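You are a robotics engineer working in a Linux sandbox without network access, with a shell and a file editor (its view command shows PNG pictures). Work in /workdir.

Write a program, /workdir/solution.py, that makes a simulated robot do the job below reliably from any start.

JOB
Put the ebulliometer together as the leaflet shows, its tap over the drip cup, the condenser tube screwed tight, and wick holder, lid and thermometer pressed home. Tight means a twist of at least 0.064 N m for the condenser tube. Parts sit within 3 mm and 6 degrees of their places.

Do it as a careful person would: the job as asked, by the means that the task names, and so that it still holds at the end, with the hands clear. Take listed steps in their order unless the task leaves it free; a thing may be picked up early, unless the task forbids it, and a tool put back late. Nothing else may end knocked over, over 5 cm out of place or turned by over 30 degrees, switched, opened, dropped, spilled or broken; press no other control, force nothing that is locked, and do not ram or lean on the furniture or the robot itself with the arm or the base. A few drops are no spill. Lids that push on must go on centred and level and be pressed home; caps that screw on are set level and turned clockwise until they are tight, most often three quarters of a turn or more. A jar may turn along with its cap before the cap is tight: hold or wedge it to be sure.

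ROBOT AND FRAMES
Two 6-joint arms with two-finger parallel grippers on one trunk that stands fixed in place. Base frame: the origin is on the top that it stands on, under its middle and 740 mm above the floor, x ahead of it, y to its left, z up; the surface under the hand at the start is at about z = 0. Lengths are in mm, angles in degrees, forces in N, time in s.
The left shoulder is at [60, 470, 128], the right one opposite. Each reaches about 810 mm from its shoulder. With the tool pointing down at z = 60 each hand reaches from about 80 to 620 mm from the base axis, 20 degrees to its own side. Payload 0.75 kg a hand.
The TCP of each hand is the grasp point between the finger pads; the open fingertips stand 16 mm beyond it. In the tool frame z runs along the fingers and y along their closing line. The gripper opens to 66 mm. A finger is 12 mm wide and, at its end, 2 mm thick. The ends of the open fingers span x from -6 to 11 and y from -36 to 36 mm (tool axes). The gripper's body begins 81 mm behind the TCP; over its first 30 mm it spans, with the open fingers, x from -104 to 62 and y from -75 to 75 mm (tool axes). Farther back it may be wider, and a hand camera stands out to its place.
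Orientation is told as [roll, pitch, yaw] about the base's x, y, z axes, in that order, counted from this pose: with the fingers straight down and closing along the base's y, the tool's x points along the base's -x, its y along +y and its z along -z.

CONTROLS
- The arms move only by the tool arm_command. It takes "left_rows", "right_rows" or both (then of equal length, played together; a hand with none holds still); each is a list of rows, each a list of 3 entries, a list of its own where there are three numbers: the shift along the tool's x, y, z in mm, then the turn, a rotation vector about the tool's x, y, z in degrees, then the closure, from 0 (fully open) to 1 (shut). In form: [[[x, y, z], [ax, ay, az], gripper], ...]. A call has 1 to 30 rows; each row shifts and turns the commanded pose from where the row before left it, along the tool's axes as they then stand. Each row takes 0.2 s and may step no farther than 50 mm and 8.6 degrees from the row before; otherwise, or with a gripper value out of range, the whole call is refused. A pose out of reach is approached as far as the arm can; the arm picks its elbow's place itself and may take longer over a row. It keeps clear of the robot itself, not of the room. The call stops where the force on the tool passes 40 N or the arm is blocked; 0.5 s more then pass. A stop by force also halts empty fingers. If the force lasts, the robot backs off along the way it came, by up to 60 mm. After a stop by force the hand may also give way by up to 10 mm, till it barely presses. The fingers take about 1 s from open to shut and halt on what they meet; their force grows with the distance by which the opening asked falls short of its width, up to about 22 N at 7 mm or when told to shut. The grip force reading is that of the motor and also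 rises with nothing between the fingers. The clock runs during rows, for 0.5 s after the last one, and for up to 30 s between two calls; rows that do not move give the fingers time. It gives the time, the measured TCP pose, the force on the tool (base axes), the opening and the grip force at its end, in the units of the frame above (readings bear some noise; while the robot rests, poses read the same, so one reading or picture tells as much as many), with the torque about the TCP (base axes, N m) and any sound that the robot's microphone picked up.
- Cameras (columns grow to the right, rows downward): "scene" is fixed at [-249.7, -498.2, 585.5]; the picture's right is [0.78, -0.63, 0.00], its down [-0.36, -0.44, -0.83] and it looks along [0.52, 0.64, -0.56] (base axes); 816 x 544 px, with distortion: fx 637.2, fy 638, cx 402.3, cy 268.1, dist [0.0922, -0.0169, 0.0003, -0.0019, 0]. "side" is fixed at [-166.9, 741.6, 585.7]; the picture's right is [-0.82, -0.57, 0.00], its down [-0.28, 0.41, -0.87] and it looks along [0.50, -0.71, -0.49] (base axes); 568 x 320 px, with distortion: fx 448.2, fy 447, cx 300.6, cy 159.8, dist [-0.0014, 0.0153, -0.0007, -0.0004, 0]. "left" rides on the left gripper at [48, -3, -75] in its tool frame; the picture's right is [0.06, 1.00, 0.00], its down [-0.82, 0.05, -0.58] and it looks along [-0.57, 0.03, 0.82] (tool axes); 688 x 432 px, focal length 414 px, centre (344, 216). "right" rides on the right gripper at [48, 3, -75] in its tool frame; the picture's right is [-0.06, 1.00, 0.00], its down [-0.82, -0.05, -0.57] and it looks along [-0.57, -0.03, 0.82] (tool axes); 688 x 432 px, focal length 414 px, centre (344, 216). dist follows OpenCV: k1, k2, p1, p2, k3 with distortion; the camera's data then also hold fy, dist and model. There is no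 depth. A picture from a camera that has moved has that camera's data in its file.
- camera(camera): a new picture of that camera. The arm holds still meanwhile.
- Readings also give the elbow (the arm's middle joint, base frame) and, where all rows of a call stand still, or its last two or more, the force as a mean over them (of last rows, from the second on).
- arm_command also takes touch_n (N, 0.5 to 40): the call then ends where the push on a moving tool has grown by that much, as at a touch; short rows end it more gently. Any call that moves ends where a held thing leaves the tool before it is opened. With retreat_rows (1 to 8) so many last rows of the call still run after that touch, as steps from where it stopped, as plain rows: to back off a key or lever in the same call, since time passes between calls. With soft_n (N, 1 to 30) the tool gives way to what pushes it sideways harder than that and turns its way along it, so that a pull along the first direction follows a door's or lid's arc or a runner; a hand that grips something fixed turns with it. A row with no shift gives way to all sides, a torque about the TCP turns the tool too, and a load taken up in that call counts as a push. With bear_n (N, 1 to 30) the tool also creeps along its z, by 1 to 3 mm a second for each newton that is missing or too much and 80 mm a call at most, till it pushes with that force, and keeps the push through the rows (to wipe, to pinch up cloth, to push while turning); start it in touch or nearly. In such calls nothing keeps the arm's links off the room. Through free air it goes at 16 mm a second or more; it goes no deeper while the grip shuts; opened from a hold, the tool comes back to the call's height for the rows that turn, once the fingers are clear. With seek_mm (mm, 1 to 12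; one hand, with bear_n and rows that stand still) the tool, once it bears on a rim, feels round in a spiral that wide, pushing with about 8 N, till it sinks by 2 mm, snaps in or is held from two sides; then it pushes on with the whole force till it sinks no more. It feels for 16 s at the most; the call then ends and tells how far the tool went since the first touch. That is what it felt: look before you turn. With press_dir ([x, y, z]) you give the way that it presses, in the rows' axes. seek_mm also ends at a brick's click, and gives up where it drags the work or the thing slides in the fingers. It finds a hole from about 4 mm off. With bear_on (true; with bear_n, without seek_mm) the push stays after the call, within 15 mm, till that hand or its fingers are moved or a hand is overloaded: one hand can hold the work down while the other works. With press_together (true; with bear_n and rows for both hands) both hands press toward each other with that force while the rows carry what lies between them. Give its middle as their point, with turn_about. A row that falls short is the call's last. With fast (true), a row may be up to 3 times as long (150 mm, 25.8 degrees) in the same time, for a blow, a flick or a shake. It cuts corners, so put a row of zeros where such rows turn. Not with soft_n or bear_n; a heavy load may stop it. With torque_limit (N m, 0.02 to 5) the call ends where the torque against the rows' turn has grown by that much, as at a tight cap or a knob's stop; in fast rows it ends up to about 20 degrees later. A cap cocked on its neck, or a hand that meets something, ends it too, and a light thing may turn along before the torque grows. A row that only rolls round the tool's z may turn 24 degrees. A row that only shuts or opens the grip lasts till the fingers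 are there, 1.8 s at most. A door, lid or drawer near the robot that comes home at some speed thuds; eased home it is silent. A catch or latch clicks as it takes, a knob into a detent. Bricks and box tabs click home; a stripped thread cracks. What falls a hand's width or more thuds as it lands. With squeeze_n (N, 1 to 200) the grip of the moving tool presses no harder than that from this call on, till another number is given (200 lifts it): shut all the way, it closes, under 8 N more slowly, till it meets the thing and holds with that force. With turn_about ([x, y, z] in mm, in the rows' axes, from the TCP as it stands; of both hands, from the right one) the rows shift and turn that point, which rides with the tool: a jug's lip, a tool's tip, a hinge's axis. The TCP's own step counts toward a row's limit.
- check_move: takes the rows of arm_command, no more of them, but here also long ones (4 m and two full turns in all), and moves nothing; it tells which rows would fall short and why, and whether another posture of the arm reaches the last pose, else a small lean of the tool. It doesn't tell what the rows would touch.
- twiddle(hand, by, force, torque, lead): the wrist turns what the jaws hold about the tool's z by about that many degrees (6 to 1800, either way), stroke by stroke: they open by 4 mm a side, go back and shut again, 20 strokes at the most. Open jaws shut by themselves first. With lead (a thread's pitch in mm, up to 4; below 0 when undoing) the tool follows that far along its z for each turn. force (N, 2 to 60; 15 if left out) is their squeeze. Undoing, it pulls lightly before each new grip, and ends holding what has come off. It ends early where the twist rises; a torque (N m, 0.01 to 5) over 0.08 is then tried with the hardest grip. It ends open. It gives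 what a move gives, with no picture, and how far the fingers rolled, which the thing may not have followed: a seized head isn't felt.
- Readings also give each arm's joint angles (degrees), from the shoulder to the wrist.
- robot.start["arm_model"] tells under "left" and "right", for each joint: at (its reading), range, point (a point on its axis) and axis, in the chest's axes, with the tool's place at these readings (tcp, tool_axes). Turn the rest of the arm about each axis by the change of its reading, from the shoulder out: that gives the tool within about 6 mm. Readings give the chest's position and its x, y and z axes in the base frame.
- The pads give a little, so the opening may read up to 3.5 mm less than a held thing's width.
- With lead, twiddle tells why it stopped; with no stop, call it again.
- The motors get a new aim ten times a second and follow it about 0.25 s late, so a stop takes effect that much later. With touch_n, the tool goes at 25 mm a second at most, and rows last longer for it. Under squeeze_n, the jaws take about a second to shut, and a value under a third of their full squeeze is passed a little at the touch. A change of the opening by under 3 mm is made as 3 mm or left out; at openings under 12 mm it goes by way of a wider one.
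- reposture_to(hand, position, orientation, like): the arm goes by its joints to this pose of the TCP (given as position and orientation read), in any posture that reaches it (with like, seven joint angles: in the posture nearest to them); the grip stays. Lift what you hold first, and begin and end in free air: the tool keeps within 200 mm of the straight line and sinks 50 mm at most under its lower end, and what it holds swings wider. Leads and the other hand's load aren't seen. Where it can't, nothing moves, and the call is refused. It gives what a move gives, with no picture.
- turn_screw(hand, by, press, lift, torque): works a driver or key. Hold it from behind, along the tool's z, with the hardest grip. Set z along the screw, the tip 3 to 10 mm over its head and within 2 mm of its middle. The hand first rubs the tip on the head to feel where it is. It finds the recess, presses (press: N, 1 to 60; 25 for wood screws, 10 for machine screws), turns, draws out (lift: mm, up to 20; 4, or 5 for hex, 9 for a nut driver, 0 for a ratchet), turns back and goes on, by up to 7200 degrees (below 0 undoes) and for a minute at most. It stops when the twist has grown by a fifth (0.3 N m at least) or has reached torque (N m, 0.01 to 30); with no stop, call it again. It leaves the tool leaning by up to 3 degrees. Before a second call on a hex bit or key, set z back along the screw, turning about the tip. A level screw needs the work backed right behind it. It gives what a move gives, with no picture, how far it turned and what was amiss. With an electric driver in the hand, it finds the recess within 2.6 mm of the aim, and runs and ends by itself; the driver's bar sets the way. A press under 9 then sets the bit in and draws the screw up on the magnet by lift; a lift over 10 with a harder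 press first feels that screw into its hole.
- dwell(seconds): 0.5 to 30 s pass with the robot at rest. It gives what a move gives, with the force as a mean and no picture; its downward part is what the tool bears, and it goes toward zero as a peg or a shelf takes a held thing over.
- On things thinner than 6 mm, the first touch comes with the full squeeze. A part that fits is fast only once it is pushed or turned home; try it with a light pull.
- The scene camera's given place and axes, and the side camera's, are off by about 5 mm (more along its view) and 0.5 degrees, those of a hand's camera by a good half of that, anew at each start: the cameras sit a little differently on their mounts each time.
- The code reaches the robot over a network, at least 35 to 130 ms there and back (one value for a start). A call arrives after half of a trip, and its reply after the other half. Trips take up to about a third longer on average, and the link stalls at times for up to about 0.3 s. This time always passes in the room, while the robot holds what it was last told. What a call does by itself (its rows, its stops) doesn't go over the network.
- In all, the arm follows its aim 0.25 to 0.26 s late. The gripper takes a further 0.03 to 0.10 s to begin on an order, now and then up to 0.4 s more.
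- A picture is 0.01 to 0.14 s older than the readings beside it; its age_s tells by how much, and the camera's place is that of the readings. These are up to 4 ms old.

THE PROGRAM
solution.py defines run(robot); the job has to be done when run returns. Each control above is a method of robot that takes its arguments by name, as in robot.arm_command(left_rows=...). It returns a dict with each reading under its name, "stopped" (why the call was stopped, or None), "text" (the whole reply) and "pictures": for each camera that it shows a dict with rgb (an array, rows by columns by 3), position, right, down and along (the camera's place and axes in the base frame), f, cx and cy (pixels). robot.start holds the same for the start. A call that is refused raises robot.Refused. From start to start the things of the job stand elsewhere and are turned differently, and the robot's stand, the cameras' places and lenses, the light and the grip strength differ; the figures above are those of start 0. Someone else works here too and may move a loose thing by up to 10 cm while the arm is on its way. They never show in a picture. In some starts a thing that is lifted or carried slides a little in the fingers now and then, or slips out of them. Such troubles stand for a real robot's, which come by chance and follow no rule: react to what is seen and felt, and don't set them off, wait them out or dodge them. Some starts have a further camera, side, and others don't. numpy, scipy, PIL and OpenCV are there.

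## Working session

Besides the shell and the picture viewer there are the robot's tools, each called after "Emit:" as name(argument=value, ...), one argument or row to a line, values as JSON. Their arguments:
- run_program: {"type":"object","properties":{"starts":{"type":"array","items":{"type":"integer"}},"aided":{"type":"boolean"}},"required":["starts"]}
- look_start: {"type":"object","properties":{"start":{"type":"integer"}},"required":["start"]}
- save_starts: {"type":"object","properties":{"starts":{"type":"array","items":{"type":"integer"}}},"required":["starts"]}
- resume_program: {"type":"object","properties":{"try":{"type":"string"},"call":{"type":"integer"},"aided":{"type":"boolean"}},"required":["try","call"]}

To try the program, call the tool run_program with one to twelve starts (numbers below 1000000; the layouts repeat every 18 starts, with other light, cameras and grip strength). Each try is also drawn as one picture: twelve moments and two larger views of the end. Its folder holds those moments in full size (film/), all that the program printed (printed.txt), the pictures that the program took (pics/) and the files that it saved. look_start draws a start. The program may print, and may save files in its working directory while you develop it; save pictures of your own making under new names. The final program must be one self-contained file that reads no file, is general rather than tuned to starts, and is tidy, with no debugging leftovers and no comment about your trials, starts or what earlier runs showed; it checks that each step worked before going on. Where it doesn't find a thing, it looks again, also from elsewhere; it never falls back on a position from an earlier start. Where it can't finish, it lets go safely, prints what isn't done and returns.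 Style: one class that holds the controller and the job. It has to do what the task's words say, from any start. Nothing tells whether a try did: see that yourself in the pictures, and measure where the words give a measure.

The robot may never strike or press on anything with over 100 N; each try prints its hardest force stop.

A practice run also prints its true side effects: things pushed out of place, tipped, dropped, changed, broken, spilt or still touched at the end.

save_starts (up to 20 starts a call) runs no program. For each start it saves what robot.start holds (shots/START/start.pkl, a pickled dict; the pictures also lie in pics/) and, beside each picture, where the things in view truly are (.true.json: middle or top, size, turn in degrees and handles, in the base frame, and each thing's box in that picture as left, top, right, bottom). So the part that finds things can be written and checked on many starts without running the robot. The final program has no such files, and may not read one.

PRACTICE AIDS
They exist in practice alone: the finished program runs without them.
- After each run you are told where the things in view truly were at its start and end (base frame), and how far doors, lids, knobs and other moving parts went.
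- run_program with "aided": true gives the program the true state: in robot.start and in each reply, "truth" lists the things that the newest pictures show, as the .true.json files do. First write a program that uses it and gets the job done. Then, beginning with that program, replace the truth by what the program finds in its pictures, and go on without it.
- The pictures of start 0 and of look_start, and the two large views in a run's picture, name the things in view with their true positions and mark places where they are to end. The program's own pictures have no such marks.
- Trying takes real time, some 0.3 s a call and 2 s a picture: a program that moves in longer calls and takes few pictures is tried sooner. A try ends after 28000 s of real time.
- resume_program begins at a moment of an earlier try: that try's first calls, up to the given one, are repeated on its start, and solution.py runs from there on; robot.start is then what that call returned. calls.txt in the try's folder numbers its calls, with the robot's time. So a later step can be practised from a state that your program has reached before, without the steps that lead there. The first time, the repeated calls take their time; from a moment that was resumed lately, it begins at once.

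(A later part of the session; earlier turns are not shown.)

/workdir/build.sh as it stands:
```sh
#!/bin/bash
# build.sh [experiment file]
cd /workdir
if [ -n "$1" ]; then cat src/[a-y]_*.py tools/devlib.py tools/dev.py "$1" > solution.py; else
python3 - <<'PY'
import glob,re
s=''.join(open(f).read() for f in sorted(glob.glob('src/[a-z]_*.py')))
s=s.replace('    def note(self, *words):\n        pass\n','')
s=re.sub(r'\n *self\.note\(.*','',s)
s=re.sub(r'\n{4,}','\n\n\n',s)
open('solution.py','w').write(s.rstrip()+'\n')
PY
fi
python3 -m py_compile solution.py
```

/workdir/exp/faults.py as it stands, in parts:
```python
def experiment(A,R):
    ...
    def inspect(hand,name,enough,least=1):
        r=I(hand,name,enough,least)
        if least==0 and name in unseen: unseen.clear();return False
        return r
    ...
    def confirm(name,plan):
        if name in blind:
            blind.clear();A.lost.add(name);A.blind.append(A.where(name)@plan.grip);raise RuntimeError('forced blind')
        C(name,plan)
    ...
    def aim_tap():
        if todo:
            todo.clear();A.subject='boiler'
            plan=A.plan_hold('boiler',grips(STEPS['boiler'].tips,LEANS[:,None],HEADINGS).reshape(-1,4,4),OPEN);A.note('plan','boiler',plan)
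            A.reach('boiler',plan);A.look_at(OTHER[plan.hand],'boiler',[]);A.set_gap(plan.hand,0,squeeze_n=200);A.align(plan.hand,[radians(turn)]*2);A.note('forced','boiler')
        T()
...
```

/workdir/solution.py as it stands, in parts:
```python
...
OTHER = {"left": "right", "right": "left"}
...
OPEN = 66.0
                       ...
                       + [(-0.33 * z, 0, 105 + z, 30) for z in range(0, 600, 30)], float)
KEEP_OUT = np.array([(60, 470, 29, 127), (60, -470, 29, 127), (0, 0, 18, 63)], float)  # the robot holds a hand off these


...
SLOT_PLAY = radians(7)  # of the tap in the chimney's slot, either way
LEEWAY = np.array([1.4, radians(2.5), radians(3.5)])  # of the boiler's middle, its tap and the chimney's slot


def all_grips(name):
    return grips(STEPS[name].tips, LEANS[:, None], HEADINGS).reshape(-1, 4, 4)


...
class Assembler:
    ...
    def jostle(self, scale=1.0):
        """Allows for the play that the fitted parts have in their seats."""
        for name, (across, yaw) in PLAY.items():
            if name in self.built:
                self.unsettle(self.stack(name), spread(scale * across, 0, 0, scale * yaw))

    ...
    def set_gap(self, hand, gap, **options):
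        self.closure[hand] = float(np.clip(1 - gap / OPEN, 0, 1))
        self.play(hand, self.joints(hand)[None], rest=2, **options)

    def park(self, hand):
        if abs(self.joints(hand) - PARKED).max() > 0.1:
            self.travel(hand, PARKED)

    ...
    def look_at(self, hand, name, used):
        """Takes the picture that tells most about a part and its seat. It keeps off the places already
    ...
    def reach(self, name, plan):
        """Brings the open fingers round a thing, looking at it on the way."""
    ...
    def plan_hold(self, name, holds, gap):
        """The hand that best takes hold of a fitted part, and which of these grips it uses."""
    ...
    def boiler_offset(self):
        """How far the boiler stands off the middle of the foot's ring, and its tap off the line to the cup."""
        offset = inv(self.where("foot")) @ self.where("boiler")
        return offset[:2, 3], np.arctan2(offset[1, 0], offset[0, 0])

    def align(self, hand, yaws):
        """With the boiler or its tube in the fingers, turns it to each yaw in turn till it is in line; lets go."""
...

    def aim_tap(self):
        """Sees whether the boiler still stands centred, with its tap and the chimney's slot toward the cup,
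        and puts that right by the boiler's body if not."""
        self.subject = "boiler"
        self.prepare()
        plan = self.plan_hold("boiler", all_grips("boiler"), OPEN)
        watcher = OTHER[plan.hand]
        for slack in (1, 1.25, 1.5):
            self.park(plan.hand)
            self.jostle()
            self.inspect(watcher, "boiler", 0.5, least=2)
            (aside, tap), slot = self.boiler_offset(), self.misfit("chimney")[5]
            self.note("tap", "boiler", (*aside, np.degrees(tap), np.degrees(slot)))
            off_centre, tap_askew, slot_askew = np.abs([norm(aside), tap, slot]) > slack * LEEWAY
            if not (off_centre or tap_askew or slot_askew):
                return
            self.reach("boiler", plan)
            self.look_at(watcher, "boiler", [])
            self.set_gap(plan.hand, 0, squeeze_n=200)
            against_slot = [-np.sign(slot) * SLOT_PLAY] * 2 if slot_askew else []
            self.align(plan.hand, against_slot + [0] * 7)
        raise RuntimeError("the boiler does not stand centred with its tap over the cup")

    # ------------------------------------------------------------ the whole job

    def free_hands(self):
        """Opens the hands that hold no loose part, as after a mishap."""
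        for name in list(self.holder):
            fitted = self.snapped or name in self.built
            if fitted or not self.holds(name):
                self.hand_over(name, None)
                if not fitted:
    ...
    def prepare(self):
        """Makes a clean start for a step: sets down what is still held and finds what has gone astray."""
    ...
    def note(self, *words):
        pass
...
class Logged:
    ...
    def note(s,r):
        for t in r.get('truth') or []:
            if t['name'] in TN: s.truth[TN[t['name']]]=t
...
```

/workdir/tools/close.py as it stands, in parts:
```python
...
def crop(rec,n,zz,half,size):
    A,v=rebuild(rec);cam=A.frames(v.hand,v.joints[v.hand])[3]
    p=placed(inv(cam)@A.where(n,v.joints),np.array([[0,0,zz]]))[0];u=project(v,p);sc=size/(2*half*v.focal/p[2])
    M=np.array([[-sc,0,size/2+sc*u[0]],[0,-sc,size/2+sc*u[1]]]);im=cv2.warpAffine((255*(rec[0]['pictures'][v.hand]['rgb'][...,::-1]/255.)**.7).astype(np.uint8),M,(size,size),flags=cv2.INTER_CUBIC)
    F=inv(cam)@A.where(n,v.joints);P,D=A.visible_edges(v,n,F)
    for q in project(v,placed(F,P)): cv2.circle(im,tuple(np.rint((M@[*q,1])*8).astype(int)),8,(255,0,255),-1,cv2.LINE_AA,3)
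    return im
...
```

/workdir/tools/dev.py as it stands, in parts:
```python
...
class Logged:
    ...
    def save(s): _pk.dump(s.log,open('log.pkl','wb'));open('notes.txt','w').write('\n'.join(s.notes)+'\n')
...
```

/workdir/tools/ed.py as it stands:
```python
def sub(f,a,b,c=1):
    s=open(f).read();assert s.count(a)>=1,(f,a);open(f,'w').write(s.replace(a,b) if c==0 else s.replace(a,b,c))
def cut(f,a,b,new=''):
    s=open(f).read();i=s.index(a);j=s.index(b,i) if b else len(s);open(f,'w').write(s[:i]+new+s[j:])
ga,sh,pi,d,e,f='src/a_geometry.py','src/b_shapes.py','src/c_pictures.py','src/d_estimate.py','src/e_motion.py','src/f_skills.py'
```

```bash
cd /workdir && cat > /tmp/e.py <<'E'
exec(open('tools/ed.py').read())
sub(ga,'''KEEP_OUT = np.array([(60, 470, 29, 127), (60, -470, 29, 127), (0, 0, 18, 63)], float)  # the robot holds a hand off these
''','''KEEP_OUT = np.array([(60, 470, 29, 127), (60, -470, 29, 127), (0, 0, 18, 63)], float)  # the robot lets no hand in here
''')
sub(d,'''LEEWAY = np.array([1.4, radians(2.5), radians(3.5)])  # of the boiler's middle, its tap and the chimney's slot
''','''TOLERANCE, TURN_TOLERANCE = 3.0, radians(6)
''')
cut(f,'''    def aim_tap(self):''','''    # ------------------------------------------------------------ the whole job''','''    def aim_tap(self):
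        """Sees whether the boiler still stands centred, with its tap over the cup, and puts that right
        by its body if not."""
        self.subject = "boiler"
        self.prepare()
        plan = self.plan_hold("boiler", all_grips("boiler"), OPEN)
        watcher = OTHER[plan.hand]
        for share in (0.45, 0.6, 0.8):
            self.park(plan.hand)
            self.jostle()
            self.inspect(watcher, "boiler", 0.5, least=2)
            aside, turn = self.boiler_offset()
            self.note("tap", "boiler", (*aside, np.degrees(turn)))
            if norm(aside) < share * TOLERANCE and abs(turn) < share * TURN_TOLERANCE:
                return
            self.reach("boiler", plan)
            self.look_at(watcher, "boiler", [])
            self.set_gap(plan.hand, 0, squeeze_n=200)
            self.align(plan.hand, [0] * 7)
        raise RuntimeError("the boiler does not stand centred with its tap over the cup")

''')
E
python3 /tmp/e.py; sed -i 's/A.blind.append/A.failed.append/' exp/faults.py; grep -n LEEWAY src/* exp/*; ./build.sh; awk 'length>120' solution.py; sed -n '/def aim_tap/,/def free_hands/p' solution.py; cp solution.py view/solution_043.py; cat tools/places.py
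```

```text
    def aim_tap(self):
        """Sees whether the boiler still stands centred, with its tap over the cup, and puts that right
        by its body if not."""
        self.subject = "boiler"
        self.prepare()
        plan = self.plan_hold("boiler", all_grips("boiler"), OPEN)
        watcher = OTHER[plan.hand]
        for share in (0.45, 0.6, 0.8):
            self.park(plan.hand)
            self.jostle()
            self.inspect(watcher, "boiler", 0.5, least=2)
            aside, turn = self.boiler_offset()
            if norm(aside) < share * TOLERANCE and abs(turn) < share * TURN_TOLERANCE:
                return
            self.reach("boiler", plan)
            self.look_at(watcher, "boiler", [])
            self.set_gap(plan.hand, 0, squeeze_n=200)
            self.align(plan.hand, [0] * 7)
        raise RuntimeError("the boiler does not stand centred with its tap over the cup")

    # ------------------------------------------------------------ the whole job

    def free_hands(self):
# places.py < lines "start fx fy fyaw | x y (lamp) x y yaw (chimney) x y yaw (boiler) x y (jacket) x y (cup) x y (tube) x y (thermometer)"
import sys,numpy as np
def rot(a):
    a=np.radians(a);return np.array([[np.cos(a),-np.sin(a)],[np.sin(a),np.cos(a)]])
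for line in sys.stdin:
    v=list(map(float,line.split()));k=int(v[0]);F,fy=np.array(v[1:3]),v[3];O=F+rot(fy)@[0,20]
    lamp,chim,cy,boil,by,jack,cup,tube,ther=np.array(v[4:6]),np.array(v[6:8]),v[8],np.array(v[9:11]),v[11],np.array(v[12:14]),np.array(v[14:16]),np.array(v[16:18]),np.array(v[18:20])
    B=boil+rot(by)@[0,17];n=np.linalg.norm;w=lambda a:(a+180)%360-180
    foot=[n(lamp-O),n(cup-O-rot(fy)@[0,-62]),n(chim-O),n(B-O),n(tube-O-rot(fy)@[-13,0]),n(jack-O-rot(fy)@[-13,0]),n(ther-O-rot(fy)@[19,0])]
    below=foot[:3]+[n(B-chim),n(tube-B-rot(by)@[-13,0]),n(jack-tube),n(ther-B-rot(by)@[19,0])]
    print(k,'worst vs foot %.1f, vs part below %.1f; chimney %.0f boiler %.0f deg'%(max(foot),max(below),w(cy-fy),w(by-fy)))
```

Emit:
run_program(
  starts=[342,343,344,345,346,347,348,349,350],
)

```text
start 342: the program ran to its end; ended at 994 s after 645 calls; force stops 0; side effects: none; picture: runs/043_start342/film.png
truly, at the start (base frame, mm): ebulliometer foot middle [296.0, 75.0, 13.0], turned -175.0 degrees; spirit lamp middle [57.0, 181.0, 17.0], turned 129.0 degrees; slotted chimney middle [184.0, 220.0, 38.0], turned 87.0 degrees; copper boiler middle [430.0, 406.0, 47.0], turned 84.0 degrees; cooling jacket middle [424.0, -185.0, 31.0], turned 99.0 degrees; drip cup middle [170.0, 126.0, 19.0], turned -131.0 degrees; wick holder middle [297.0, -74.0, 38.0], turned -87.0 degrees; condenser tube middle [300.0, -139.0, 74.0], turned -87.0 degrees; jacket lid middle [150.0, -221.0, 7.0], turned -138.0 degrees; thermometer middle [304.0, -204.0, 105.0], turned -87.0 degrees; thermometer holder middle [300.0, -139.0, 17.0], turned -87.0 degrees; ebulliometer leaflet middle [518.0, 74.0, 133.0], turned -87.0 degrees
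truly, at the end (base frame, mm): ebulliometer foot middle [296.0, 75.0, 13.0], turned -175.0 degrees; spirit lamp middle [298.0, 54.0, 32.0], turned -124.0 degrees; slotted chimney middle [297.0, 54.0, 53.0], turned -173.0 degrees; copper boiler middle [296.0, 73.0, 119.0], turned -174.0 degrees; cooling jacket middle [311.0, 58.0, 204.0], turned 73.0 degrees; drip cup middle [292.0, 116.0, 34.0], turned -121.0 degrees; wick holder middle [298.0, 54.0, 53.0], turned -149.0 degrees; condenser tube middle [311.0, 57.0, 199.0], turned -39.0 degrees; jacket lid middle [311.0, 58.0, 234.0], turned -36.0 degrees; thermometer middle [280.0, 54.0, 236.0], turned 35.0 degrees
Trying again: the left arm was stopped: stopped in row 5 (left hand): the held thing left the tool; the commanded pose is now the measured one.
The ebulliometer is assembled.

start 343: the program ran to its end; ended at 923 s after 583 calls; force stops 0; side effects: none; picture: runs/043_start343/film.png
truly, at the start (base frame, mm): ebulliometer foot middle [266.0, -19.0, 13.0], turned -29.0 degrees; spirit lamp middle [238.0, 314.0, 17.0], turned -177.0 degrees; slotted chimney middle [199.0, 225.0, 38.0], turned 56.0 degrees; copper boiler middle [352.0, 179.0, 47.0], turned -91.0 degrees; cooling jacket middle [101.0, -90.0, 31.0], turned -5.0 degrees; drip cup middle [443.0, 99.0, 19.0], turned -134.0 degrees; wick holder middle [377.0, -224.0, 38.0], turned -85.0 degrees; condenser tube middle [383.0, -289.0, 74.0], turned -85.0 degrees; jacket lid middle [426.0, -133.0, 7.0], turned -74.0 degrees; thermometer middle [389.0, -354.0, 105.0], turned -85.0 degrees; ebulliometer leaflet middle [598.0, 13.0, 133.0], turned -94.0 degrees; thermometer holder middle [383.0, -289.0, 17.0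], turned -85.0 degrees
truly, at the end (base frame, mm): ebulliometer foot middle [266.0, -19.0, 13.0], turned -29.0 degrees; spirit lamp middle [276.0, -3.0, 32.0], turned -73.0 degrees; slotted chimney middle [277.0, -2.0, 53.0], turned -33.0 degrees; copper boiler middle [268.0, -18.0, 119.0], turned -28.0 degrees; cooling jacket middle [264.0, 4.0, 204.0], turned -35.0 degrees; drip cup middle [246.0, -56.0, 34.0], turned -163.0 degrees; wick holder middle [276.0, -3.0, 53.0], turned -28.0 degrees; condenser tube middle [264.0, 3.0, 199.0], turned 77.0 degrees; jacket lid middle [264.0, 4.0, 234.0], turned -98.0 degrees; thermometer middle [293.0, -11.0, 236.0], turned 58.0 degrees; thermometer holder middle [383.0, -289.0, 17.0], turned -85.0 degrees
Trying again: the left arm was stopped: stopped in row 1 (left hand): the held thing left the tool; the commanded pose is now the measured one.
The ebulliometer is assembled.

start 344: the program ran to its end; ended at 925 s after 586 calls; force stops 0; side effects: none; picture: runs/043_start344/film.png
truly, at the start (base frame, mm): ebulliometer foot middle [268.0, 20.0, 13.0], turned 107.0 degrees; spirit lamp middle [69.0, 301.0, 17.0], turned 177.0 degrees; slotted chimney middle [422.0, 172.0, 38.0], turned -158.0 degrees; copper boiler middle [287.0, 284.0, 47.0], turned 26.0 degrees; cooling jacket middle [360.0, -239.0, 31.0], turned 179.0 degrees; drip cup middle [54.0, 71.0, 19.0], turned -73.0 degrees; wick holder middle [269.0, -177.0, 38.0], turned -80.0 degrees; condenser tube middle [280.0, -241.0, 74.0], turned -80.0 degrees; jacket lid middle [59.0, -190.0, 7.0], turned -15.0 degrees; thermometer middle [292.0, -305.0, 105.0], turned -80.0 degrees; thermometer holder middle [280.0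, -241.0, 17.0], turned -80.0 degrees; ebulliometer leaflet middle [584.0, -80.0, 133.0], turned -91.0 degrees
truly, at the end (base frame, mm): ebulliometer foot middle [268.0, 20.0, 13.0], turned 107.0 degrees; spirit lamp middle [251.0, 14.0, 32.0], turned 13.0 degrees; slotted chimney middle [250.0, 13.0, 53.0], turned 105.0 degrees; copper boiler middle [266.0, 18.0, 119.0], turned 106.0 degrees; cooling jacket middle [254.0, 1.0, 204.0], turned -66.0 degrees; drip cup middle [308.0, 31.0, 34.0], turned -55.0 degrees; wick holder middle [251.0, 14.0, 53.0], turned -28.0 degrees; condenser tube middle [253.0, 1.0, 199.0], turned 62.0 degrees; jacket lid middle [254.0, 1.0, 234.0], turned -127.0 degrees; thermometer middle [245.0, 31.0, 236.0], turned 47.0 degrees; thermometer holder middle [280.0, -242.0, 17.0], turned -80.0 degrees
The ebulliometer is assembled.

start 345: the program ran to its end; ended at 853 s after 592 calls; force stops 0; side effects: none; picture: runs/043_start345/film.png
truly, at the start (base frame, mm): ebulliometer foot middle [86.0, -221.0, 13.0], turned 31.0 degrees; spirit lamp middle [399.0, 134.0, 17.0], turned 35.0 degrees; slotted chimney middle [267.0, 260.0, 38.0], turned -65.0 degrees; copper boiler middle [284.0, 170.0, 47.0], turned 87.0 degrees; cooling jacket middle [398.0, -199.0, 31.0], turned 82.0 degrees; drip cup middle [39.0, 80.0, 19.0], turned 114.0 degrees; wick holder middle [289.0, -172.0, 38.0], turned -94.0 degrees; condenser tube middle [285.0, -237.0, 74.0], turned -94.0 degrees; jacket lid middle [199.0, -60.0, 7.0], turned 53.0 degrees; thermometer middle [281.0, -302.0, 105.0], turned -94.0 degrees; ebulliometer leaflet middle [551.0, 31.0, 133.0], turned -92.0 degrees; thermometer holder middle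 [285.0, -237.0, 17.0], turned -94.0 degrees
truly, at the end (base frame, mm): ebulliometer foot middle [86.0, -221.0, 13.0], turned 31.0 degrees; spirit lamp middle [76.0, -202.0, 32.0], turned 21.0 degrees; slotted chimney middle [76.0, -203.0, 53.0], turned 30.0 degrees; copper boiler middle [84.0, -219.0, 119.0], turned 31.0 degrees; cooling jacket middle [64.0, -211.0, 204.0], turned 127.0 degrees; drip cup middle [107.0, -258.0, 34.0], turned 165.0 degrees; wick holder middle [76.0, -202.0, 53.0], turned 121.0 degrees; condenser tube middle [64.0, -211.0, 199.0], turned 106.0 degrees; jacket lid middle [64.0, -211.0, 234.0], turned 81.0 degrees; thermometer middle [93.0, -194.0, 236.0], turned -58.0 degrees; thermometer holder middle [284.0, -238.0, 17.0], turned -93.0 degrees
The ebulliometer is assembled.

start 346: the program ran to its end; ended at 1025 s after 647 calls; force stops 0; side effects: none; picture: runs/043_start346/film.png
truly, at the start (base frame, mm): ebulliometer foot middle [298.0, 221.0, 13.0], turned -21.0 degrees; spirit lamp middle [286.0, 70.0, 17.0], turned -8.0 degrees; slotted chimney middle [107.0, 147.0, 38.0], turned 40.0 degrees; copper boiler middle [305.0, 504.0, 47.0], turned 62.0 degrees; cooling jacket middle [48.0, 229.0, 31.0], turned -158.0 degrees; drip cup middle [323.0, 589.0, 19.0], turned -8.0 degrees; wick holder middle [305.0, -87.0, 38.0], turned -80.0 degrees; condenser tube middle [317.0, -151.0, 74.0], turned -80.0 degrees; jacket lid middle [494.0, -184.0, 7.0], turned -27.0 degrees; thermometer middle [328.0, -215.0, 105.0], turned -80.0 degrees; thermometer holder middle [317.0, -151.0, 17.0], turned -80.0 degrees; ebulliometer leaflet middle [532.0, 300.0, 133.0], turned -88.0 degrees
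truly, at the end (base frame, mm): ebulliometer foot middle [298.0, 221.0, 13.0], turned -21.0 degrees; spirit lamp middle [307.0, 239.0, 32.0], turned -28.0 degrees; slotted chimney middle [307.0, 239.0, 53.0], turned -22.0 degrees; copper boiler middle [301.0, 223.0, 119.0], turned -21.0 degrees; cooling jacket middle [295.0, 243.0, 204.0], turned -25.0 degrees; drip cup middle [284.0, 182.0, 34.0], turned 114.0 degrees; condenser tube middle [295.0, 243.0, 199.0], turned -83.0 degrees; jacket lid middle [295.0, 243.0, 234.0], turned -36.0 degrees; thermometer middle [324.0, 232.0, 236.0], turned -112.0 degrees; ebulliometer leaflet middle [532.0, 300.0, 133.0], turned -88.0 degrees
The ebulliometer is assembled.

start 347: the program ran to its end; ended at 873 s after 581 calls; force stops 0; side effects: none; picture: runs/043_start347/film.png
truly, at the start (base frame, mm): ebulliometer foot middle [201.0, 195.0, 13.0], turned -144.0 degrees; spirit lamp middle [162.0, -1.0, 17.0], turned -122.0 degrees; slotted chimney middle [382.0, 187.0, 38.0], turned -94.0 degrees; copper boiler middle [366.0, 303.0, 47.0], turned -90.0 degrees; cooling jacket middle [386.0, 43.0, 31.0], turned 161.0 degrees; drip cup middle [279.0, 340.0, 19.0], turned 14.0 degrees; wick holder middle [355.0, -49.0, 38.0], turned -108.0 degrees; condenser tube middle [335.0, -110.0, 74.0], turned -108.0 degrees; jacket lid middle [159.0, -236.0, 7.0], turned 103.0 degrees; thermometer middle [315.0, -172.0, 105.0], turned -108.0 degrees; thermometer holder middle [335.0, -110.0, 17.0], turned -108.0 degrees; ebulliometer leaflet middle [598.0, 204.0, 133.0], turned -92.0 degrees
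truly, at the end (base frame, mm): ebulliometer foot middle [201.0, 195.0, 13.0], turned -144.0 degrees; spirit lamp middle [211.0, 179.0, 32.0], turned 35.0 degrees; slotted chimney middle [212.0, 178.0, 53.0], turned -143.0 degrees; copper boiler middle [202.0, 191.0, 119.0], turned -143.0 degrees; cooling jacket middle [223.0, 185.0, 204.0], turned -135.0 degrees; drip cup middle [176.0, 228.0, 34.0], turned 125.0 degrees; wick holder middle [211.0, 179.0, 53.0], turned -158.0 degrees; condenser tube middle [222.0, 185.0, 199.0], turned -128.0 degrees; jacket lid middle [223.0, 185.0, 234.0], turned 87.0 degrees; thermometer middle [198.0, 166.0, 236.0], turned -157.0 degrees
The ebulliometer is assembled.

start 348: the program ran to its end; ended at 894 s after 592 calls; force stops 0; side effects: none; picture: runs/043_start348/film.png
truly, at the start (base frame, mm): ebulliometer foot middle [295.0, 37.0, 13.0], turned -137.0 degrees; spirit lamp middle [423.0, 199.0, 17.0], turned 101.0 degrees; slotted chimney middle [246.0, 241.0, 38.0], turned -15.0 degrees; copper boiler middle [255.0, 372.0, 47.0], turned 102.0 degrees; cooling jacket middle [81.0, -23.0, 31.0], turned -88.0 degrees; drip cup middle [136.0, 275.0, 19.0], turned -112.0 degrees; wick holder middle [280.0, -117.0, 38.0], turned -104.0 degrees; condenser tube middle [264.0, -180.0, 74.0], turned -104.0 degrees; jacket lid middle [461.0, -220.0, 7.0], turned 84.0 degrees; thermometer middle [248.0, -243.0, 105.0], turned -104.0 degrees; thermometer holder middle [264.0, -180.0, 17.0], turned -104.0 degrees; ebulliometer leaflet middle [619.0, 125.0, 133.0], turned -82.0 degrees
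truly, at the end (base frame, mm): ebulliometer foot middle [295.0, 37.0, 13.0], turned -137.0 degrees; spirit lamp middle [310.0, 23.0, 32.0], turned 23.0 degrees; slotted chimney middle [310.0, 23.0, 53.0], turned -138.0 degrees; copper boiler middle [297.0, 35.0, 119.0], turned -138.0 degrees; cooling jacket middle [319.0, 32.0, 204.0], turned -155.0 degrees; drip cup middle [267.0, 68.0, 34.0], turned -160.0 degrees; wick holder middle [310.0, 23.0, 53.0], turned 44.0 degrees; condenser tube middle [319.0, 31.0, 199.0], turned -48.0 degrees; jacket lid middle [319.0, 32.0, 234.0], turned 84.0 degrees; thermometer middle [295.0, 10.0, 236.0], turned 163.0 degrees
The ebulliometer is assembled.

start 349: the program ran to its end; ended at 1065 s after 642 calls; force stops 0; side effects: none; picture: runs/043_start349/film.png
truly, at the start (base frame, mm): ebulliometer foot middle [291.0, -119.0, 13.0], turned 55.0 degrees; spirit lamp middle [258.0, 271.0, 17.0], turned 46.0 degrees; slotted chimney middle [111.0, 23.0, 38.0], turned 50.0 degrees; copper boiler middle [274.0, 52.0, 47.0], turned 5.0 degrees; cooling jacket middle [97.0, -179.0, 31.0], turned 28.0 degrees; drip cup middle [354.0, 120.0, 19.0], turned -27.0 degrees; wick holder middle [390.0, -298.0, 38.0], turned -86.0 degrees; condenser tube middle [394.0, -363.0, 74.0], turned -86.0 degrees; jacket lid middle [73.0, -106.0, 7.0], turned 126.0 degrees; thermometer middle [399.0, -428.0, 105.0], turned -86.0 degrees; thermometer holder middle [394.0, -363.0, 17.0], turned -86.0 degrees; ebulliometer leaflet middle [583.0, -83.0, 133.0], turned -80.0 degrees
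truly, at the end (base frame, mm): ebulliometer foot middle [291.0, -119.0, 13.0], turned 55.0 degrees; spirit lamp middle [275.0, -106.0, 32.0], turned -84.0 degrees; slotted chimney middle [274.0, -106.0, 53.0], turned 54.0 degrees; copper boiler middle [289.0, -117.0, 119.0], turned 56.0 degrees; cooling jacket middle [268.0, -118.0, 204.0], turned -111.0 degrees; drip cup middle [326.0, -143.0, 34.0], turned 35.0 degrees; wick holder middle [275.0, -106.0, 53.0], turned 100.0 degrees; condenser tube middle [267.0, -118.0, 199.0], turned 86.0 degrees; jacket lid middle [268.0, -118.0, 234.0], turned 91.0 degrees; thermometer middle [286.0, -92.0, 236.0], turned 70.0 degrees; thermometer holder middle [394.0, -364.0, 17.0], turned -85.0 degrees
Trying again: the fingers do not hold the chimney.
Trying again: the fingers do not hold the boiler.
Trying again: the lid does not show where it was.
The ebulliometer is assembled.

start 350: the program ran to its end; ended at 952 s after 609 calls; force stops 0; side effects: none; picture: runs/043_start350/film.png
truly, at the start (base frame, mm): ebulliometer foot middle [208.0, -5.0, 13.0], turned -133.0 degrees; spirit lamp middle [394.0, 98.0, 17.0], turned 54.0 degrees; slotted chimney middle [83.0, 255.0, 38.0], turned -33.0 degrees; copper boiler middle [372.0, 250.0, 47.0], turned -84.0 degrees; cooling jacket middle [38.0, -261.0, 31.0], turned 50.0 degrees; drip cup middle [230.0, 344.0, 19.0], turned -46.0 degrees; wick holder middle [357.0, -116.0, 38.0], turned -71.0 degrees; condenser tube middle [379.0, -177.0, 74.0], turned -71.0 degrees; jacket lid middle [261.0, -240.0, 7.0], turned 69.0 degrees; thermometer middle [401.0, -238.0, 105.0], turned -71.0 degrees; thermometer holder middle [379.0, -177.0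, 17.0], turned -71.0 degrees; ebulliometer leaflet middle [572.0, 0.0, 133.0], turned -83.0 degrees
truly, at the end (base frame, mm): ebulliometer foot middle [208.0, -5.0, 13.0], turned -133.0 degrees; spirit lamp middle [222.0, -19.0, 32.0], turned -20.0 degrees; slotted chimney middle [222.0, -18.0, 53.0], turned -134.0 degrees; copper boiler middle [209.0, -6.0, 119.0], turned -132.0 degrees; cooling jacket middle [230.0, -7.0, 204.0], turned -71.0 degrees; drip cup middle [178.0, 25.0, 34.0], turned -139.0 degrees; wick holder middle [222.0, -19.0, 53.0], turned 62.0 degrees; condenser tube middle [230.0, -8.0, 199.0], turned 63.0 degrees; jacket lid middle [230.0, -7.0, 234.0], turned -169.0 degrees; thermometer middle [209.0, -31.0, 236.0], turned 61.0 degrees
Trying again: the boiler does not show where it was.
The ebulliometer is assembled.
```

```bash
cd /workdir && python3 tools/places.py <<'E'
342 296 75 -175 298 54 297 54 -173 296 73 -174 311 58 292 116 311 57 280 54
343 266 -19 -29 276 -3 277 -2 -33 268 -18 -28 264 4 246 -56 264 3 293 -11
344 268 20 107 251 14 250 13 105 266 18 106 254 1 308 31 253 1 245 31
345 86 -221 31 76 -202 76 -203 30 84 -219 31 64 -211 107 -258 64 -211 93 -194
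346 298 221 -21 307 239 307 239 -22 301 223 -21 295 243 284 182 295 243 324 232
347 201 195 -144 211 179 212 178 -143 202 191 -143 223 185 176 228 222 185 198 166
348 295 37 -137 310 23 310 23 -138 297 35 -138 319 32 267 68 319 31 295 10
349 291 -119 55 275 -106 274 -106 54 289 -117 56 268 -118 326 -143 267 -118 286 -92
350 208 -5 -133 222 -19 222 -18 -134 209 -6 -132 230 -7 178 25 230 -8 209 -31
E
```

```text
342 worst vs foot 1.8, vs part below 2.2; chimney 2 boiler 1 deg
343 worst vs foot 1.8, vs part below 1.5; chimney -4 boiler 1 deg
344 worst vs foot 2.1, vs part below 2.1; chimney -2 boiler -1 deg
345 worst vs foot 1.9, vs part below 1.9; chimney -1 boiler 0 deg
346 worst vs foot 2.4, vs part below 2.0; chimney -1 boiler 0 deg
347 worst vs foot 1.9, vs part below 1.8; chimney 1 boiler 1 deg
348 worst vs foot 1.5, vs part below 1.7; chimney -1 boiler -1 deg
349 worst vs foot 1.6, vs part below 1.7; chimney -1 boiler 1 deg
350 worst vs foot 2.6, vs part below 1.5; chimney -1 boiler 1 deg
```

Emit:
run_program(
  starts=[351,352,353,354,355,356,357,358,359],
)

```text
start 351: the program ran to its end; ended at 966 s after 637 calls; force stops 0; side effects: none; picture: runs/044_start351/film.png
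truly, at the start (base frame, mm): ebulliometer foot middle [203.0, -34.0, 13.0], turned 110.0 degrees; spirit lamp middle [54.0, -184.0, 17.0], turned -1.0 degrees; slotted chimney middle [256.0, 244.0, 38.0], turned -171.0 degrees; copper boiler middle [377.0, 271.0, 47.0], turned 18.0 degrees; cooling jacket middle [214.0, -244.0, 31.0], turned 128.0 degrees; drip cup middle [165.0, 331.0, 19.0], turned 82.0 degrees; wick holder middle [416.0, -60.0, 38.0], turned -108.0 degrees; condenser tube middle [396.0, -122.0, 74.0], turned -108.0 degrees; jacket lid middle [118.0, 105.0, 7.0], turned 73.0 degrees; thermometer middle [376.0, -184.0, 105.0], turned -108.0 degrees; thermometer holder middle [396.0, -122.0, 17.0], turned -108.0 degrees; ebulliometer leaflet middle [572.0, -83.0, 133.0], turned -87.0 degrees
truly, at the end (base frame, mm): ebulliometer foot middle [203.0, -34.0, 13.0], turned 110.0 degrees; spirit lamp middle [184.0, -39.0, 32.0], turned -48.0 degrees; slotted chimney middle [184.0, -40.0, 53.0], turned 109.0 degrees; copper boiler middle [200.0, -33.0, 119.0], turned 110.0 degrees; cooling jacket middle [189.0, -51.0, 204.0], turned 69.0 degrees; drip cup middle [243.0, -20.0, 34.0], turned 163.0 degrees; wick holder middle [184.0, -39.0, 53.0], turned -176.0 degrees; condenser tube middle [188.0, -51.0, 199.0], turned 34.0 degrees; jacket lid middle [189.0, -51.0, 234.0], turned 149.0 degrees; thermometer middle [177.0, -22.0, 236.0], turned -100.0 degrees
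Trying again: the lamp does not show where it was.
The ebulliometer is assembled.

start 352: the program ran to its end; ended at 860 s after 571 calls; force stops 0; side effects: none; picture: runs/044_start352/film.png
truly, at the start (base frame, mm): ebulliometer foot middle [209.0, -12.0, 13.0], turned -78.0 degrees; spirit lamp middle [139.0, -154.0, 17.0], turned -45.0 degrees; slotted chimney middle [206.0, 252.0, 38.0], turned -92.0 degrees; copper boiler middle [361.0, 270.0, 47.0], turned 107.0 degrees; cooling jacket middle [296.0, -211.0, 31.0], turned -161.0 degrees; drip cup middle [397.0, 169.0, 19.0], turned -96.0 degrees; wick holder middle [405.0, -125.0, 38.0], turned -101.0 degrees; condenser tube middle [393.0, -189.0, 74.0], turned -101.0 degrees; jacket lid middle [346.0, -35.0, 7.0], turned -87.0 degrees; thermometer middle [381.0, -252.0, 105.0], turned -101.0 degrees; thermometer holder middle [393.0, -189.0, 17.0], turned -101.0 degrees; ebulliometer leaflet middle [565.0, 62.0, 133.0], turned -94.0 degrees
truly, at the end (base frame, mm): ebulliometer foot middle [209.0, -12.0, 13.0], turned -78.0 degrees; spirit lamp middle [228.0, -7.0, 32.0], turned -115.0 degrees; slotted chimney middle [228.0, -7.0, 53.0], turned -78.0 degrees; copper boiler middle [211.0, -11.0, 119.0], turned -78.0 degrees; cooling jacket middle [226.0, 4.0, 204.0], turned -60.0 degrees; drip cup middle [170.0, -21.0, 34.0], turned 151.0 degrees; condenser tube middle [226.0, 5.0, 199.0], turned 41.0 degrees; jacket lid middle [226.0, 4.0, 234.0], turned -58.0 degrees; thermometer middle [233.0, -26.0, 236.0], turned 41.0 degrees
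The ebulliometer is assembled.

start 353: the program ran to its end; ended at 827 s after 564 calls; force stops 0; side effects: none; picture: runs/044_start353/film.png
truly, at the start (base frame, mm): ebulliometer foot middle [345.0, 61.0, 13.0], turned -177.0 degrees; spirit lamp middle [426.0, 327.0, 17.0], turned 154.0 degrees; slotted chimney middle [187.0, 166.0, 38.0], turned -133.0 degrees; copper boiler middle [349.0, 279.0, 47.0], turned -172.0 degrees; cooling jacket middle [199.0, -37.0, 31.0], turned 147.0 degrees; drip cup middle [257.0, 287.0, 19.0], turned -86.0 degrees; wick holder middle [447.0, -102.0, 38.0], turned -108.0 degrees; condenser tube middle [427.0, -164.0, 74.0], turned -108.0 degrees; jacket lid middle [128.0, -145.0, 7.0], turned -25.0 degrees; thermometer middle [407.0, -226.0, 105.0], turned -108.0 degrees; thermometer holder middle [427.0, -164.0, 17.0], turned -108.0 degrees; ebulliometer leaflet middle [626.0, 197.0, 133.0], turned -82.0 degrees
truly, at the end (base frame, mm): ebulliometer foot middle [345.0, 61.0, 13.0], turned -177.0 degrees; spirit lamp middle [346.0, 40.0, 32.0], turned -146.0 degrees; slotted chimney middle [346.0, 41.0, 53.0], turned 180.0 degrees; copper boiler middle [345.0, 59.0, 119.0], turned -178.0 degrees; cooling jacket middle [358.0, 41.0, 204.0], turned 118.0 degrees; drip cup middle [344.0, 102.0, 34.0], turned 5.0 degrees; wick holder middle [346.0, 40.0, 53.0], turned -44.0 degrees; condenser tube middle [359.0, 42.0, 199.0], turned -73.0 degrees; jacket lid middle [358.0, 41.0, 234.0], turned -103.0 degrees; thermometer middle [327.0, 42.0, 236.0], turned -66.0 degrees
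The ebulliometer is assembled.

start 354: the program ran to its end; ended at 925 s after 592 calls; force stops 0; side effects: none; picture: runs/044_start354/film.png
truly, at the start (base frame, mm): ebulliometer foot middle [200.0, -97.0, 13.0], turned 67.0 degrees; spirit lamp middle [416.0, -88.0, 17.0], turned 21.0 degrees; slotted chimney middle [468.0, 84.0, 38.0], turned -94.0 degrees; copper boiler middle [381.0, 231.0, 47.0], turned -132.0 degrees; cooling jacket middle [332.0, 59.0, 31.0], turned -29.0 degrees; drip cup middle [268.0, 110.0, 19.0], turned 2.0 degrees; wick holder middle [280.0, -265.0, 38.0], turned -70.0 degrees; condenser tube middle [302.0, -327.0, 74.0], turned -70.0 degrees; jacket lid middle [462.0, -179.0, 7.0], turned 124.0 degrees; thermometer middle [324.0, -388.0, 105.0], turned -70.0 degrees; thermometer holder middle [302.0, -327.0, 17.0], turned -70.0 degrees; ebulliometer leaflet middle [634.0, -69.0, 133.0], turned -85.0 degrees
truly, at the end (base frame, mm): ebulliometer foot middle [200.0, -97.0, 13.0], turned 67.0 degrees; spirit lamp middle [182.0, -91.0, 32.0], turned 14.0 degrees; slotted chimney middle [183.0, -89.0, 53.0], turned 64.0 degrees; copper boiler middle [198.0, -96.0, 119.0], turned 66.0 degrees; cooling jacket middle [177.0, -101.0, 204.0], turned -138.0 degrees; drip cup middle [238.0, -113.0, 34.0], turned -66.0 degrees; wick holder middle [182.0, -91.0, 53.0], turned 110.0 degrees; condenser tube middle [177.0, -101.0, 199.0], turned 95.0 degrees; jacket lid middle [177.0, -101.0, 234.0], turned -118.0 degrees; thermometer middle [191.0, -73.0, 236.0], turned 95.0 degrees; thermometer holder middle [302.0, -327.0, 17.0], turned -70.0 degrees
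Trying again: the lamp does not show where it was.
The ebulliometer is assembled.

start 355: the program ran to its end; ended at 857 s after 571 calls; force stops 0; side effects: none; picture: runs/044_start355/film.png
truly, at the start (base frame, mm): ebulliometer foot middle [181.0, -122.0, 13.0], turned 73.0 degrees; spirit lamp middle [163.0, 40.0, 17.0], turned -149.0 degrees; slotted chimney middle [214.0, 261.0, 38.0], turned 157.0 degrees; copper boiler middle [374.0, 17.0, 47.0], turned -165.0 degrees; cooling jacket middle [227.0, -448.0, 31.0], turned 134.0 degrees; drip cup middle [458.0, 177.0, 19.0], turned 153.0 degrees; wick holder middle [384.0, -194.0, 38.0], turned -106.0 degrees; condenser tube middle [366.0, -257.0, 74.0], turned -106.0 degrees; jacket lid middle [288.0, 6.0, 7.0], turned -109.0 degrees; thermometer middle [348.0, -319.0, 105.0], turned -106.0 degrees; thermometer holder middle [366.0, -257.0, 17.0], turned -106.0 degrees; ebulliometer leaflet middle [632.0, -149.0, 133.0], turned -100.0 degrees
truly, at the end (base frame, mm): ebulliometer foot middle [181.0, -122.0, 13.0], turned 73.0 degrees; spirit lamp middle [161.0, -116.0, 32.0], turned -64.0 degrees; slotted chimney middle [163.0, -115.0, 53.0], turned 71.0 degrees; copper boiler middle [180.0, -122.0, 119.0], turned 73.0 degrees; cooling jacket middle [160.0, -128.0, 204.0], turned -35.0 degrees; drip cup middle [223.0, -134.0, 34.0], turned 74.0 degrees; condenser tube middle [160.0, -129.0, 199.0], turned 59.0 degrees; jacket lid middle [160.0, -128.0, 234.0], turned -115.0 degrees; thermometer middle [169.0, -98.0, 236.0], turned -77.0 degrees; thermometer holder middle [365.0, -259.0, 17.0], turned -106.0 degrees
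The ebulliometer is assembled.

start 356: the program ran to its end; ended at 905 s after 583 calls; force stops 0; side effects: none; picture: runs/044_start356/film.png
truly, at the start (base frame, mm): ebulliometer foot middle [267.0, -84.0, 13.0], turned -179.0 degrees; spirit lamp middle [184.0, 40.0, 17.0], turned -154.0 degrees; slotted chimney middle [107.0, 211.0, 38.0], turned -150.0 degrees; copper boiler middle [332.0, 178.0, 47.0], turned -139.0 degrees; cooling jacket middle [116.0, -231.0, 31.0], turned 41.0 degrees; drip cup middle [441.0, 178.0, 19.0], turned 105.0 degrees; wick holder middle [418.0, -213.0, 38.0], turned -116.0 degrees; condenser tube middle [390.0, -272.0, 74.0], turned -116.0 degrees; jacket lid middle [273.0, -267.0, 7.0], turned 78.0 degrees; thermometer middle [361.0, -330.0, 105.0], turned -116.0 degrees; thermometer holder middle [390.0, -272.0, 17.0], turned -116.0 degrees
truly, at the end (base frame, mm): ebulliometer foot middle [267.0, -84.0, 13.0], turned -179.0 degrees; spirit lamp middle [268.0, -103.0, 32.0], turned -102.0 degrees; slotted chimney middle [267.0, -103.0, 53.0], turned 178.0 degrees; copper boiler middle [267.0, -86.0, 119.0], turned -179.0 degrees; cooling jacket middle [280.0, -102.0, 204.0], turned 143.0 degrees; drip cup middle [267.0, -41.0, 34.0], turned -165.0 degrees; wick holder middle [268.0, -103.0, 53.0], turned 64.0 degrees; condenser tube middle [281.0, -103.0, 199.0], turned -60.0 degrees; jacket lid middle [280.0, -102.0, 234.0], turned 152.0 degrees; thermometer middle [249.0, -104.0, 236.0], turned 31.0 degrees; thermometer holder middle [388.0, -274.0, 17.0], turned -116.0 degrees
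The ebulliometer is assembled.

start 357: the program ran to its end; ended at 981 s after 626 calls; force stops 0; side effects: none; picture: runs/044_start357/film.png
truly, at the start (base frame, mm): ebulliometer foot middle [358.0, -147.0, 13.0], turned 0.0 degrees; spirit lamp middle [157.0, 59.0, 17.0], turned -128.0 degrees; slotted chimney middle [228.0, 247.0, 38.0], turned -159.0 degrees; copper boiler middle [436.0, 9.0, 47.0], turned -153.0 degrees; cooling jacket middle [233.0, -517.0, 31.0], turned 46.0 degrees; drip cup middle [375.0, 132.0, 19.0], turned 62.0 degrees; wick holder middle [451.0, -293.0, 38.0], turned -104.0 degrees; condenser tube middle [435.0, -356.0, 74.0], turned -104.0 degrees; jacket lid middle [166.0, -289.0, 7.0], turned 10.0 degrees; thermometer middle [419.0, -419.0, 105.0], turned -104.0 degrees; thermometer holder middle [435.0, -356.0, 17.0], turned -104.0 degrees
truly, at the end (base frame, mm): ebulliometer foot middle [358.0, -147.0, 13.0], turned 0.0 degrees; spirit lamp middle [359.0, -126.0, 32.0], turned -60.0 degrees; slotted chimney middle [360.0, -126.0, 53.0], turned 1.0 degrees; copper boiler middle [359.0, -144.0, 119.0], turned 0.0 degrees; cooling jacket middle [346.0, -126.0, 204.0], turned -162.0 degrees; drip cup middle [358.0, -189.0, 34.0], turned 17.0 degrees; wick holder middle [359.0, -126.0, 53.0], turned -72.0 degrees; condenser tube middle [346.0, -127.0, 199.0], turned -59.0 degrees; jacket lid middle [346.0, -126.0, 234.0], turned -123.0 degrees; thermometer middle [378.0, -128.0, 236.0], turned 45.0 degrees; thermometer holder middle [432.0, -358.0, 17.0], turned -103.0 degrees
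Trying again: the fingers do not hold the lamp.
The ebulliometer is assembled.

start 358: the program ran to its end; ended at 926 s after 588 calls; force stops 0; side effects: none; picture: runs/044_start358/film.png
truly, at the start (base frame, mm): ebulliometer foot middle [246.0, 17.0, 13.0], turned 140.0 degrees; spirit lamp middle [243.0, 333.0, 17.0], turned 70.0 degrees; slotted chimney middle [443.0, 21.0, 38.0], turned -106.0 degrees; copper boiler middle [425.0, 167.0, 47.0], turned 138.0 degrees; cooling jacket middle [222.0, -149.0, 31.0], turned 41.0 degrees; drip cup middle [232.0, 197.0, 19.0], turned 26.0 degrees; wick holder middle [344.0, -287.0, 38.0], turned -66.0 degrees; condenser tube middle [370.0, -346.0, 74.0], turned -66.0 degrees; jacket lid middle [365.0, -192.0, 7.0], turned -150.0 degrees; thermometer middle [396.0, -406.0, 105.0], turned -66.0 degrees; thermometer holder middle [370.0, -346.0, 17.0], turned -66.0 degrees; ebulliometer leaflet middle [608.0, 23.0, 133.0], turned -91.0 degrees
truly, at the end (base frame, mm): ebulliometer foot middle [246.0, 17.0, 13.0], turned 140.0 degrees; spirit lamp middle [233.0, 0.0, 32.0], turned -45.0 degrees; slotted chimney middle [232.0, 1.0, 53.0], turned 139.0 degrees; copper boiler middle [243.0, 16.0, 119.0], turned 140.0 degrees; cooling jacket middle [242.0, -6.0, 204.0], turned -37.0 degrees; drip cup middle [272.0, 48.0, 34.0], turned 79.0 degrees; wick holder middle [233.0, 0.0, 53.0], turned 6.0 degrees; condenser tube middle [242.0, -6.0, 199.0], turned 94.0 degrees; jacket lid middle [242.0, -6.0, 234.0], turned -45.0 degrees; thermometer middle [219.0, 14.0, 236.0], turned 97.0 degrees; thermometer holder middle [369.0, -347.0, 17.0], turned -66.0 degrees
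Trying again: the cup does not show where it was.
Trying again: the left arm was stopped: stopped in row 2 (left hand): the held thing left the tool; the commanded pose is now the measured one.
The ebulliometer is assembled.

start 359: the program ran to its end; ended at 945 s after 593 calls; force stops 0; side effects: none; picture: runs/044_start359/film.png
truly, at the start (base frame, mm): ebulliometer foot middle [345.0, 58.0, 13.0], turned -179.0 degrees; spirit lamp middle [516.0, 288.0, 17.0], turned 105.0 degrees; slotted chimney middle [20.0, 203.0, 38.0], turned 121.0 degrees; copper boiler middle [301.0, 392.0, 47.0], turned 104.0 degrees; cooling jacket middle [108.0, 155.0, 31.0], turned -140.0 degrees; drip cup middle [385.0, 210.0, 19.0], turned 15.0 degrees; wick holder middle [394.0, -73.0, 38.0], turned -101.0 degrees; condenser tube middle [382.0, -137.0, 74.0], turned -101.0 degrees; jacket lid middle [135.0, -144.0, 7.0], turned -117.0 degrees; thermometer middle [370.0, -201.0, 105.0], turned -101.0 degrees; thermometer holder middle [382.0, -137.0, 17.0], turned -101.0 degrees; ebulliometer leaflet middle [569.0, -10.0, 133.0], turned -95.0 degrees
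truly, at the end (base frame, mm): ebulliometer foot middle [345.0, 58.0, 13.0], turned -179.0 degrees; spirit lamp middle [347.0, 37.0, 32.0], turned 73.0 degrees; slotted chimney middle [345.0, 39.0, 53.0], turned -178.0 degrees; copper boiler middle [344.0, 56.0, 119.0], turned -177.0 degrees; cooling jacket middle [358.0, 39.0, 204.0], turned -71.0 degrees; drip cup middle [345.0, 99.0, 34.0], turned -105.0 degrees; wick holder middle [347.0, 37.0, 53.0], turned -44.0 degrees; condenser tube middle [358.0, 39.0, 199.0], turned -78.0 degrees; jacket lid middle [358.0, 39.0, 234.0], turned -124.0 degrees; thermometer middle [326.0, 39.0, 236.0], turned -177.0 degrees
Trying again: the fingers do not hold the boiler.
Trying again: the lid does not show where it was.
The ebulliometer is assembled.
```

```bash
cd /workdir && python3 tools/places.py <<'E'
351 203 -34 110 184 -39 184 -40 109 200 -33 110 189 -51 243 -20 188 -51 177 -22
352 209 -12 -78 228 -7 228 -7 -78 211 -11 -78 226 4 170 -21 226 5 233 -26
353 345 61 -177 346 40 346 41 180 345 59 -178 358 41 344 102 359 42 327 42
354 200 -97 67 182 -91 183 -89 64 198 -96 66 177 -101 238 -113 177 -101 191 -73
355 181 -122 73 161 -116 163 -115 71 180 -122 73 160 -128 223 -134 160 -129 169 -98
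356 267 -84 -179 268 -103 267 -103 178 267 -86 -179 280 -102 267 -41 281 -103 249 -104
357 358 -147 0 359 -126 360 -126 1 359 -144 0 346 -126 358 -189 346 -127 378 -128
358 246 17 140 233 0 232 1 139 243 16 140 242 -6 272 48 242 -6 219 14
359 345 58 -179 347 37 345 39 -178 344 56 -177 358 39 345 99 358 39 326 39
E
cp -r src view/src_043; python3 -c "
from PIL import Image
import glob
ims=[Image.open(f'runs/{r}/film.png') for r in ['043_start342','043_start343','043_start346','043_start349','044_start352','044_start355','044_start357','044_start358']]
W=Image.new('RGB',(4*480,2*320))
for i,im in enumerate(ims): W.paste(im.crop((20,600,620,1000)).resize((480,320)),(i%4*480,i//4*320))
W.save('view/a.png')"
```

```text
351 worst vs foot 2.2, vs part below 1.9; chimney -1 boiler 0 deg
352 worst vs foot 2.1, vs part below 2.1; chimney 0 boiler 0 deg
353 worst vs foot 2.0, vs part below 1.5; chimney -3 boiler -1 deg
354 worst vs foot 2.4, vs part below 1.9; chimney -3 boiler -1 deg
355 worst vs foot 2.1, vs part below 2.2; chimney -2 boiler 0 deg
356 worst vs foot 1.8, vs part below 1.4; chimney -3 boiler 0 deg
357 worst vs foot 2.2, vs part below 2.2; chimney 1 boiler 0 deg
358 worst vs foot 1.7, vs part below 2.0; chimney -1 boiler 0 deg
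359 worst vs foot 1.9, vs part below 1.9; chimney 1 boiler 2 deg
```

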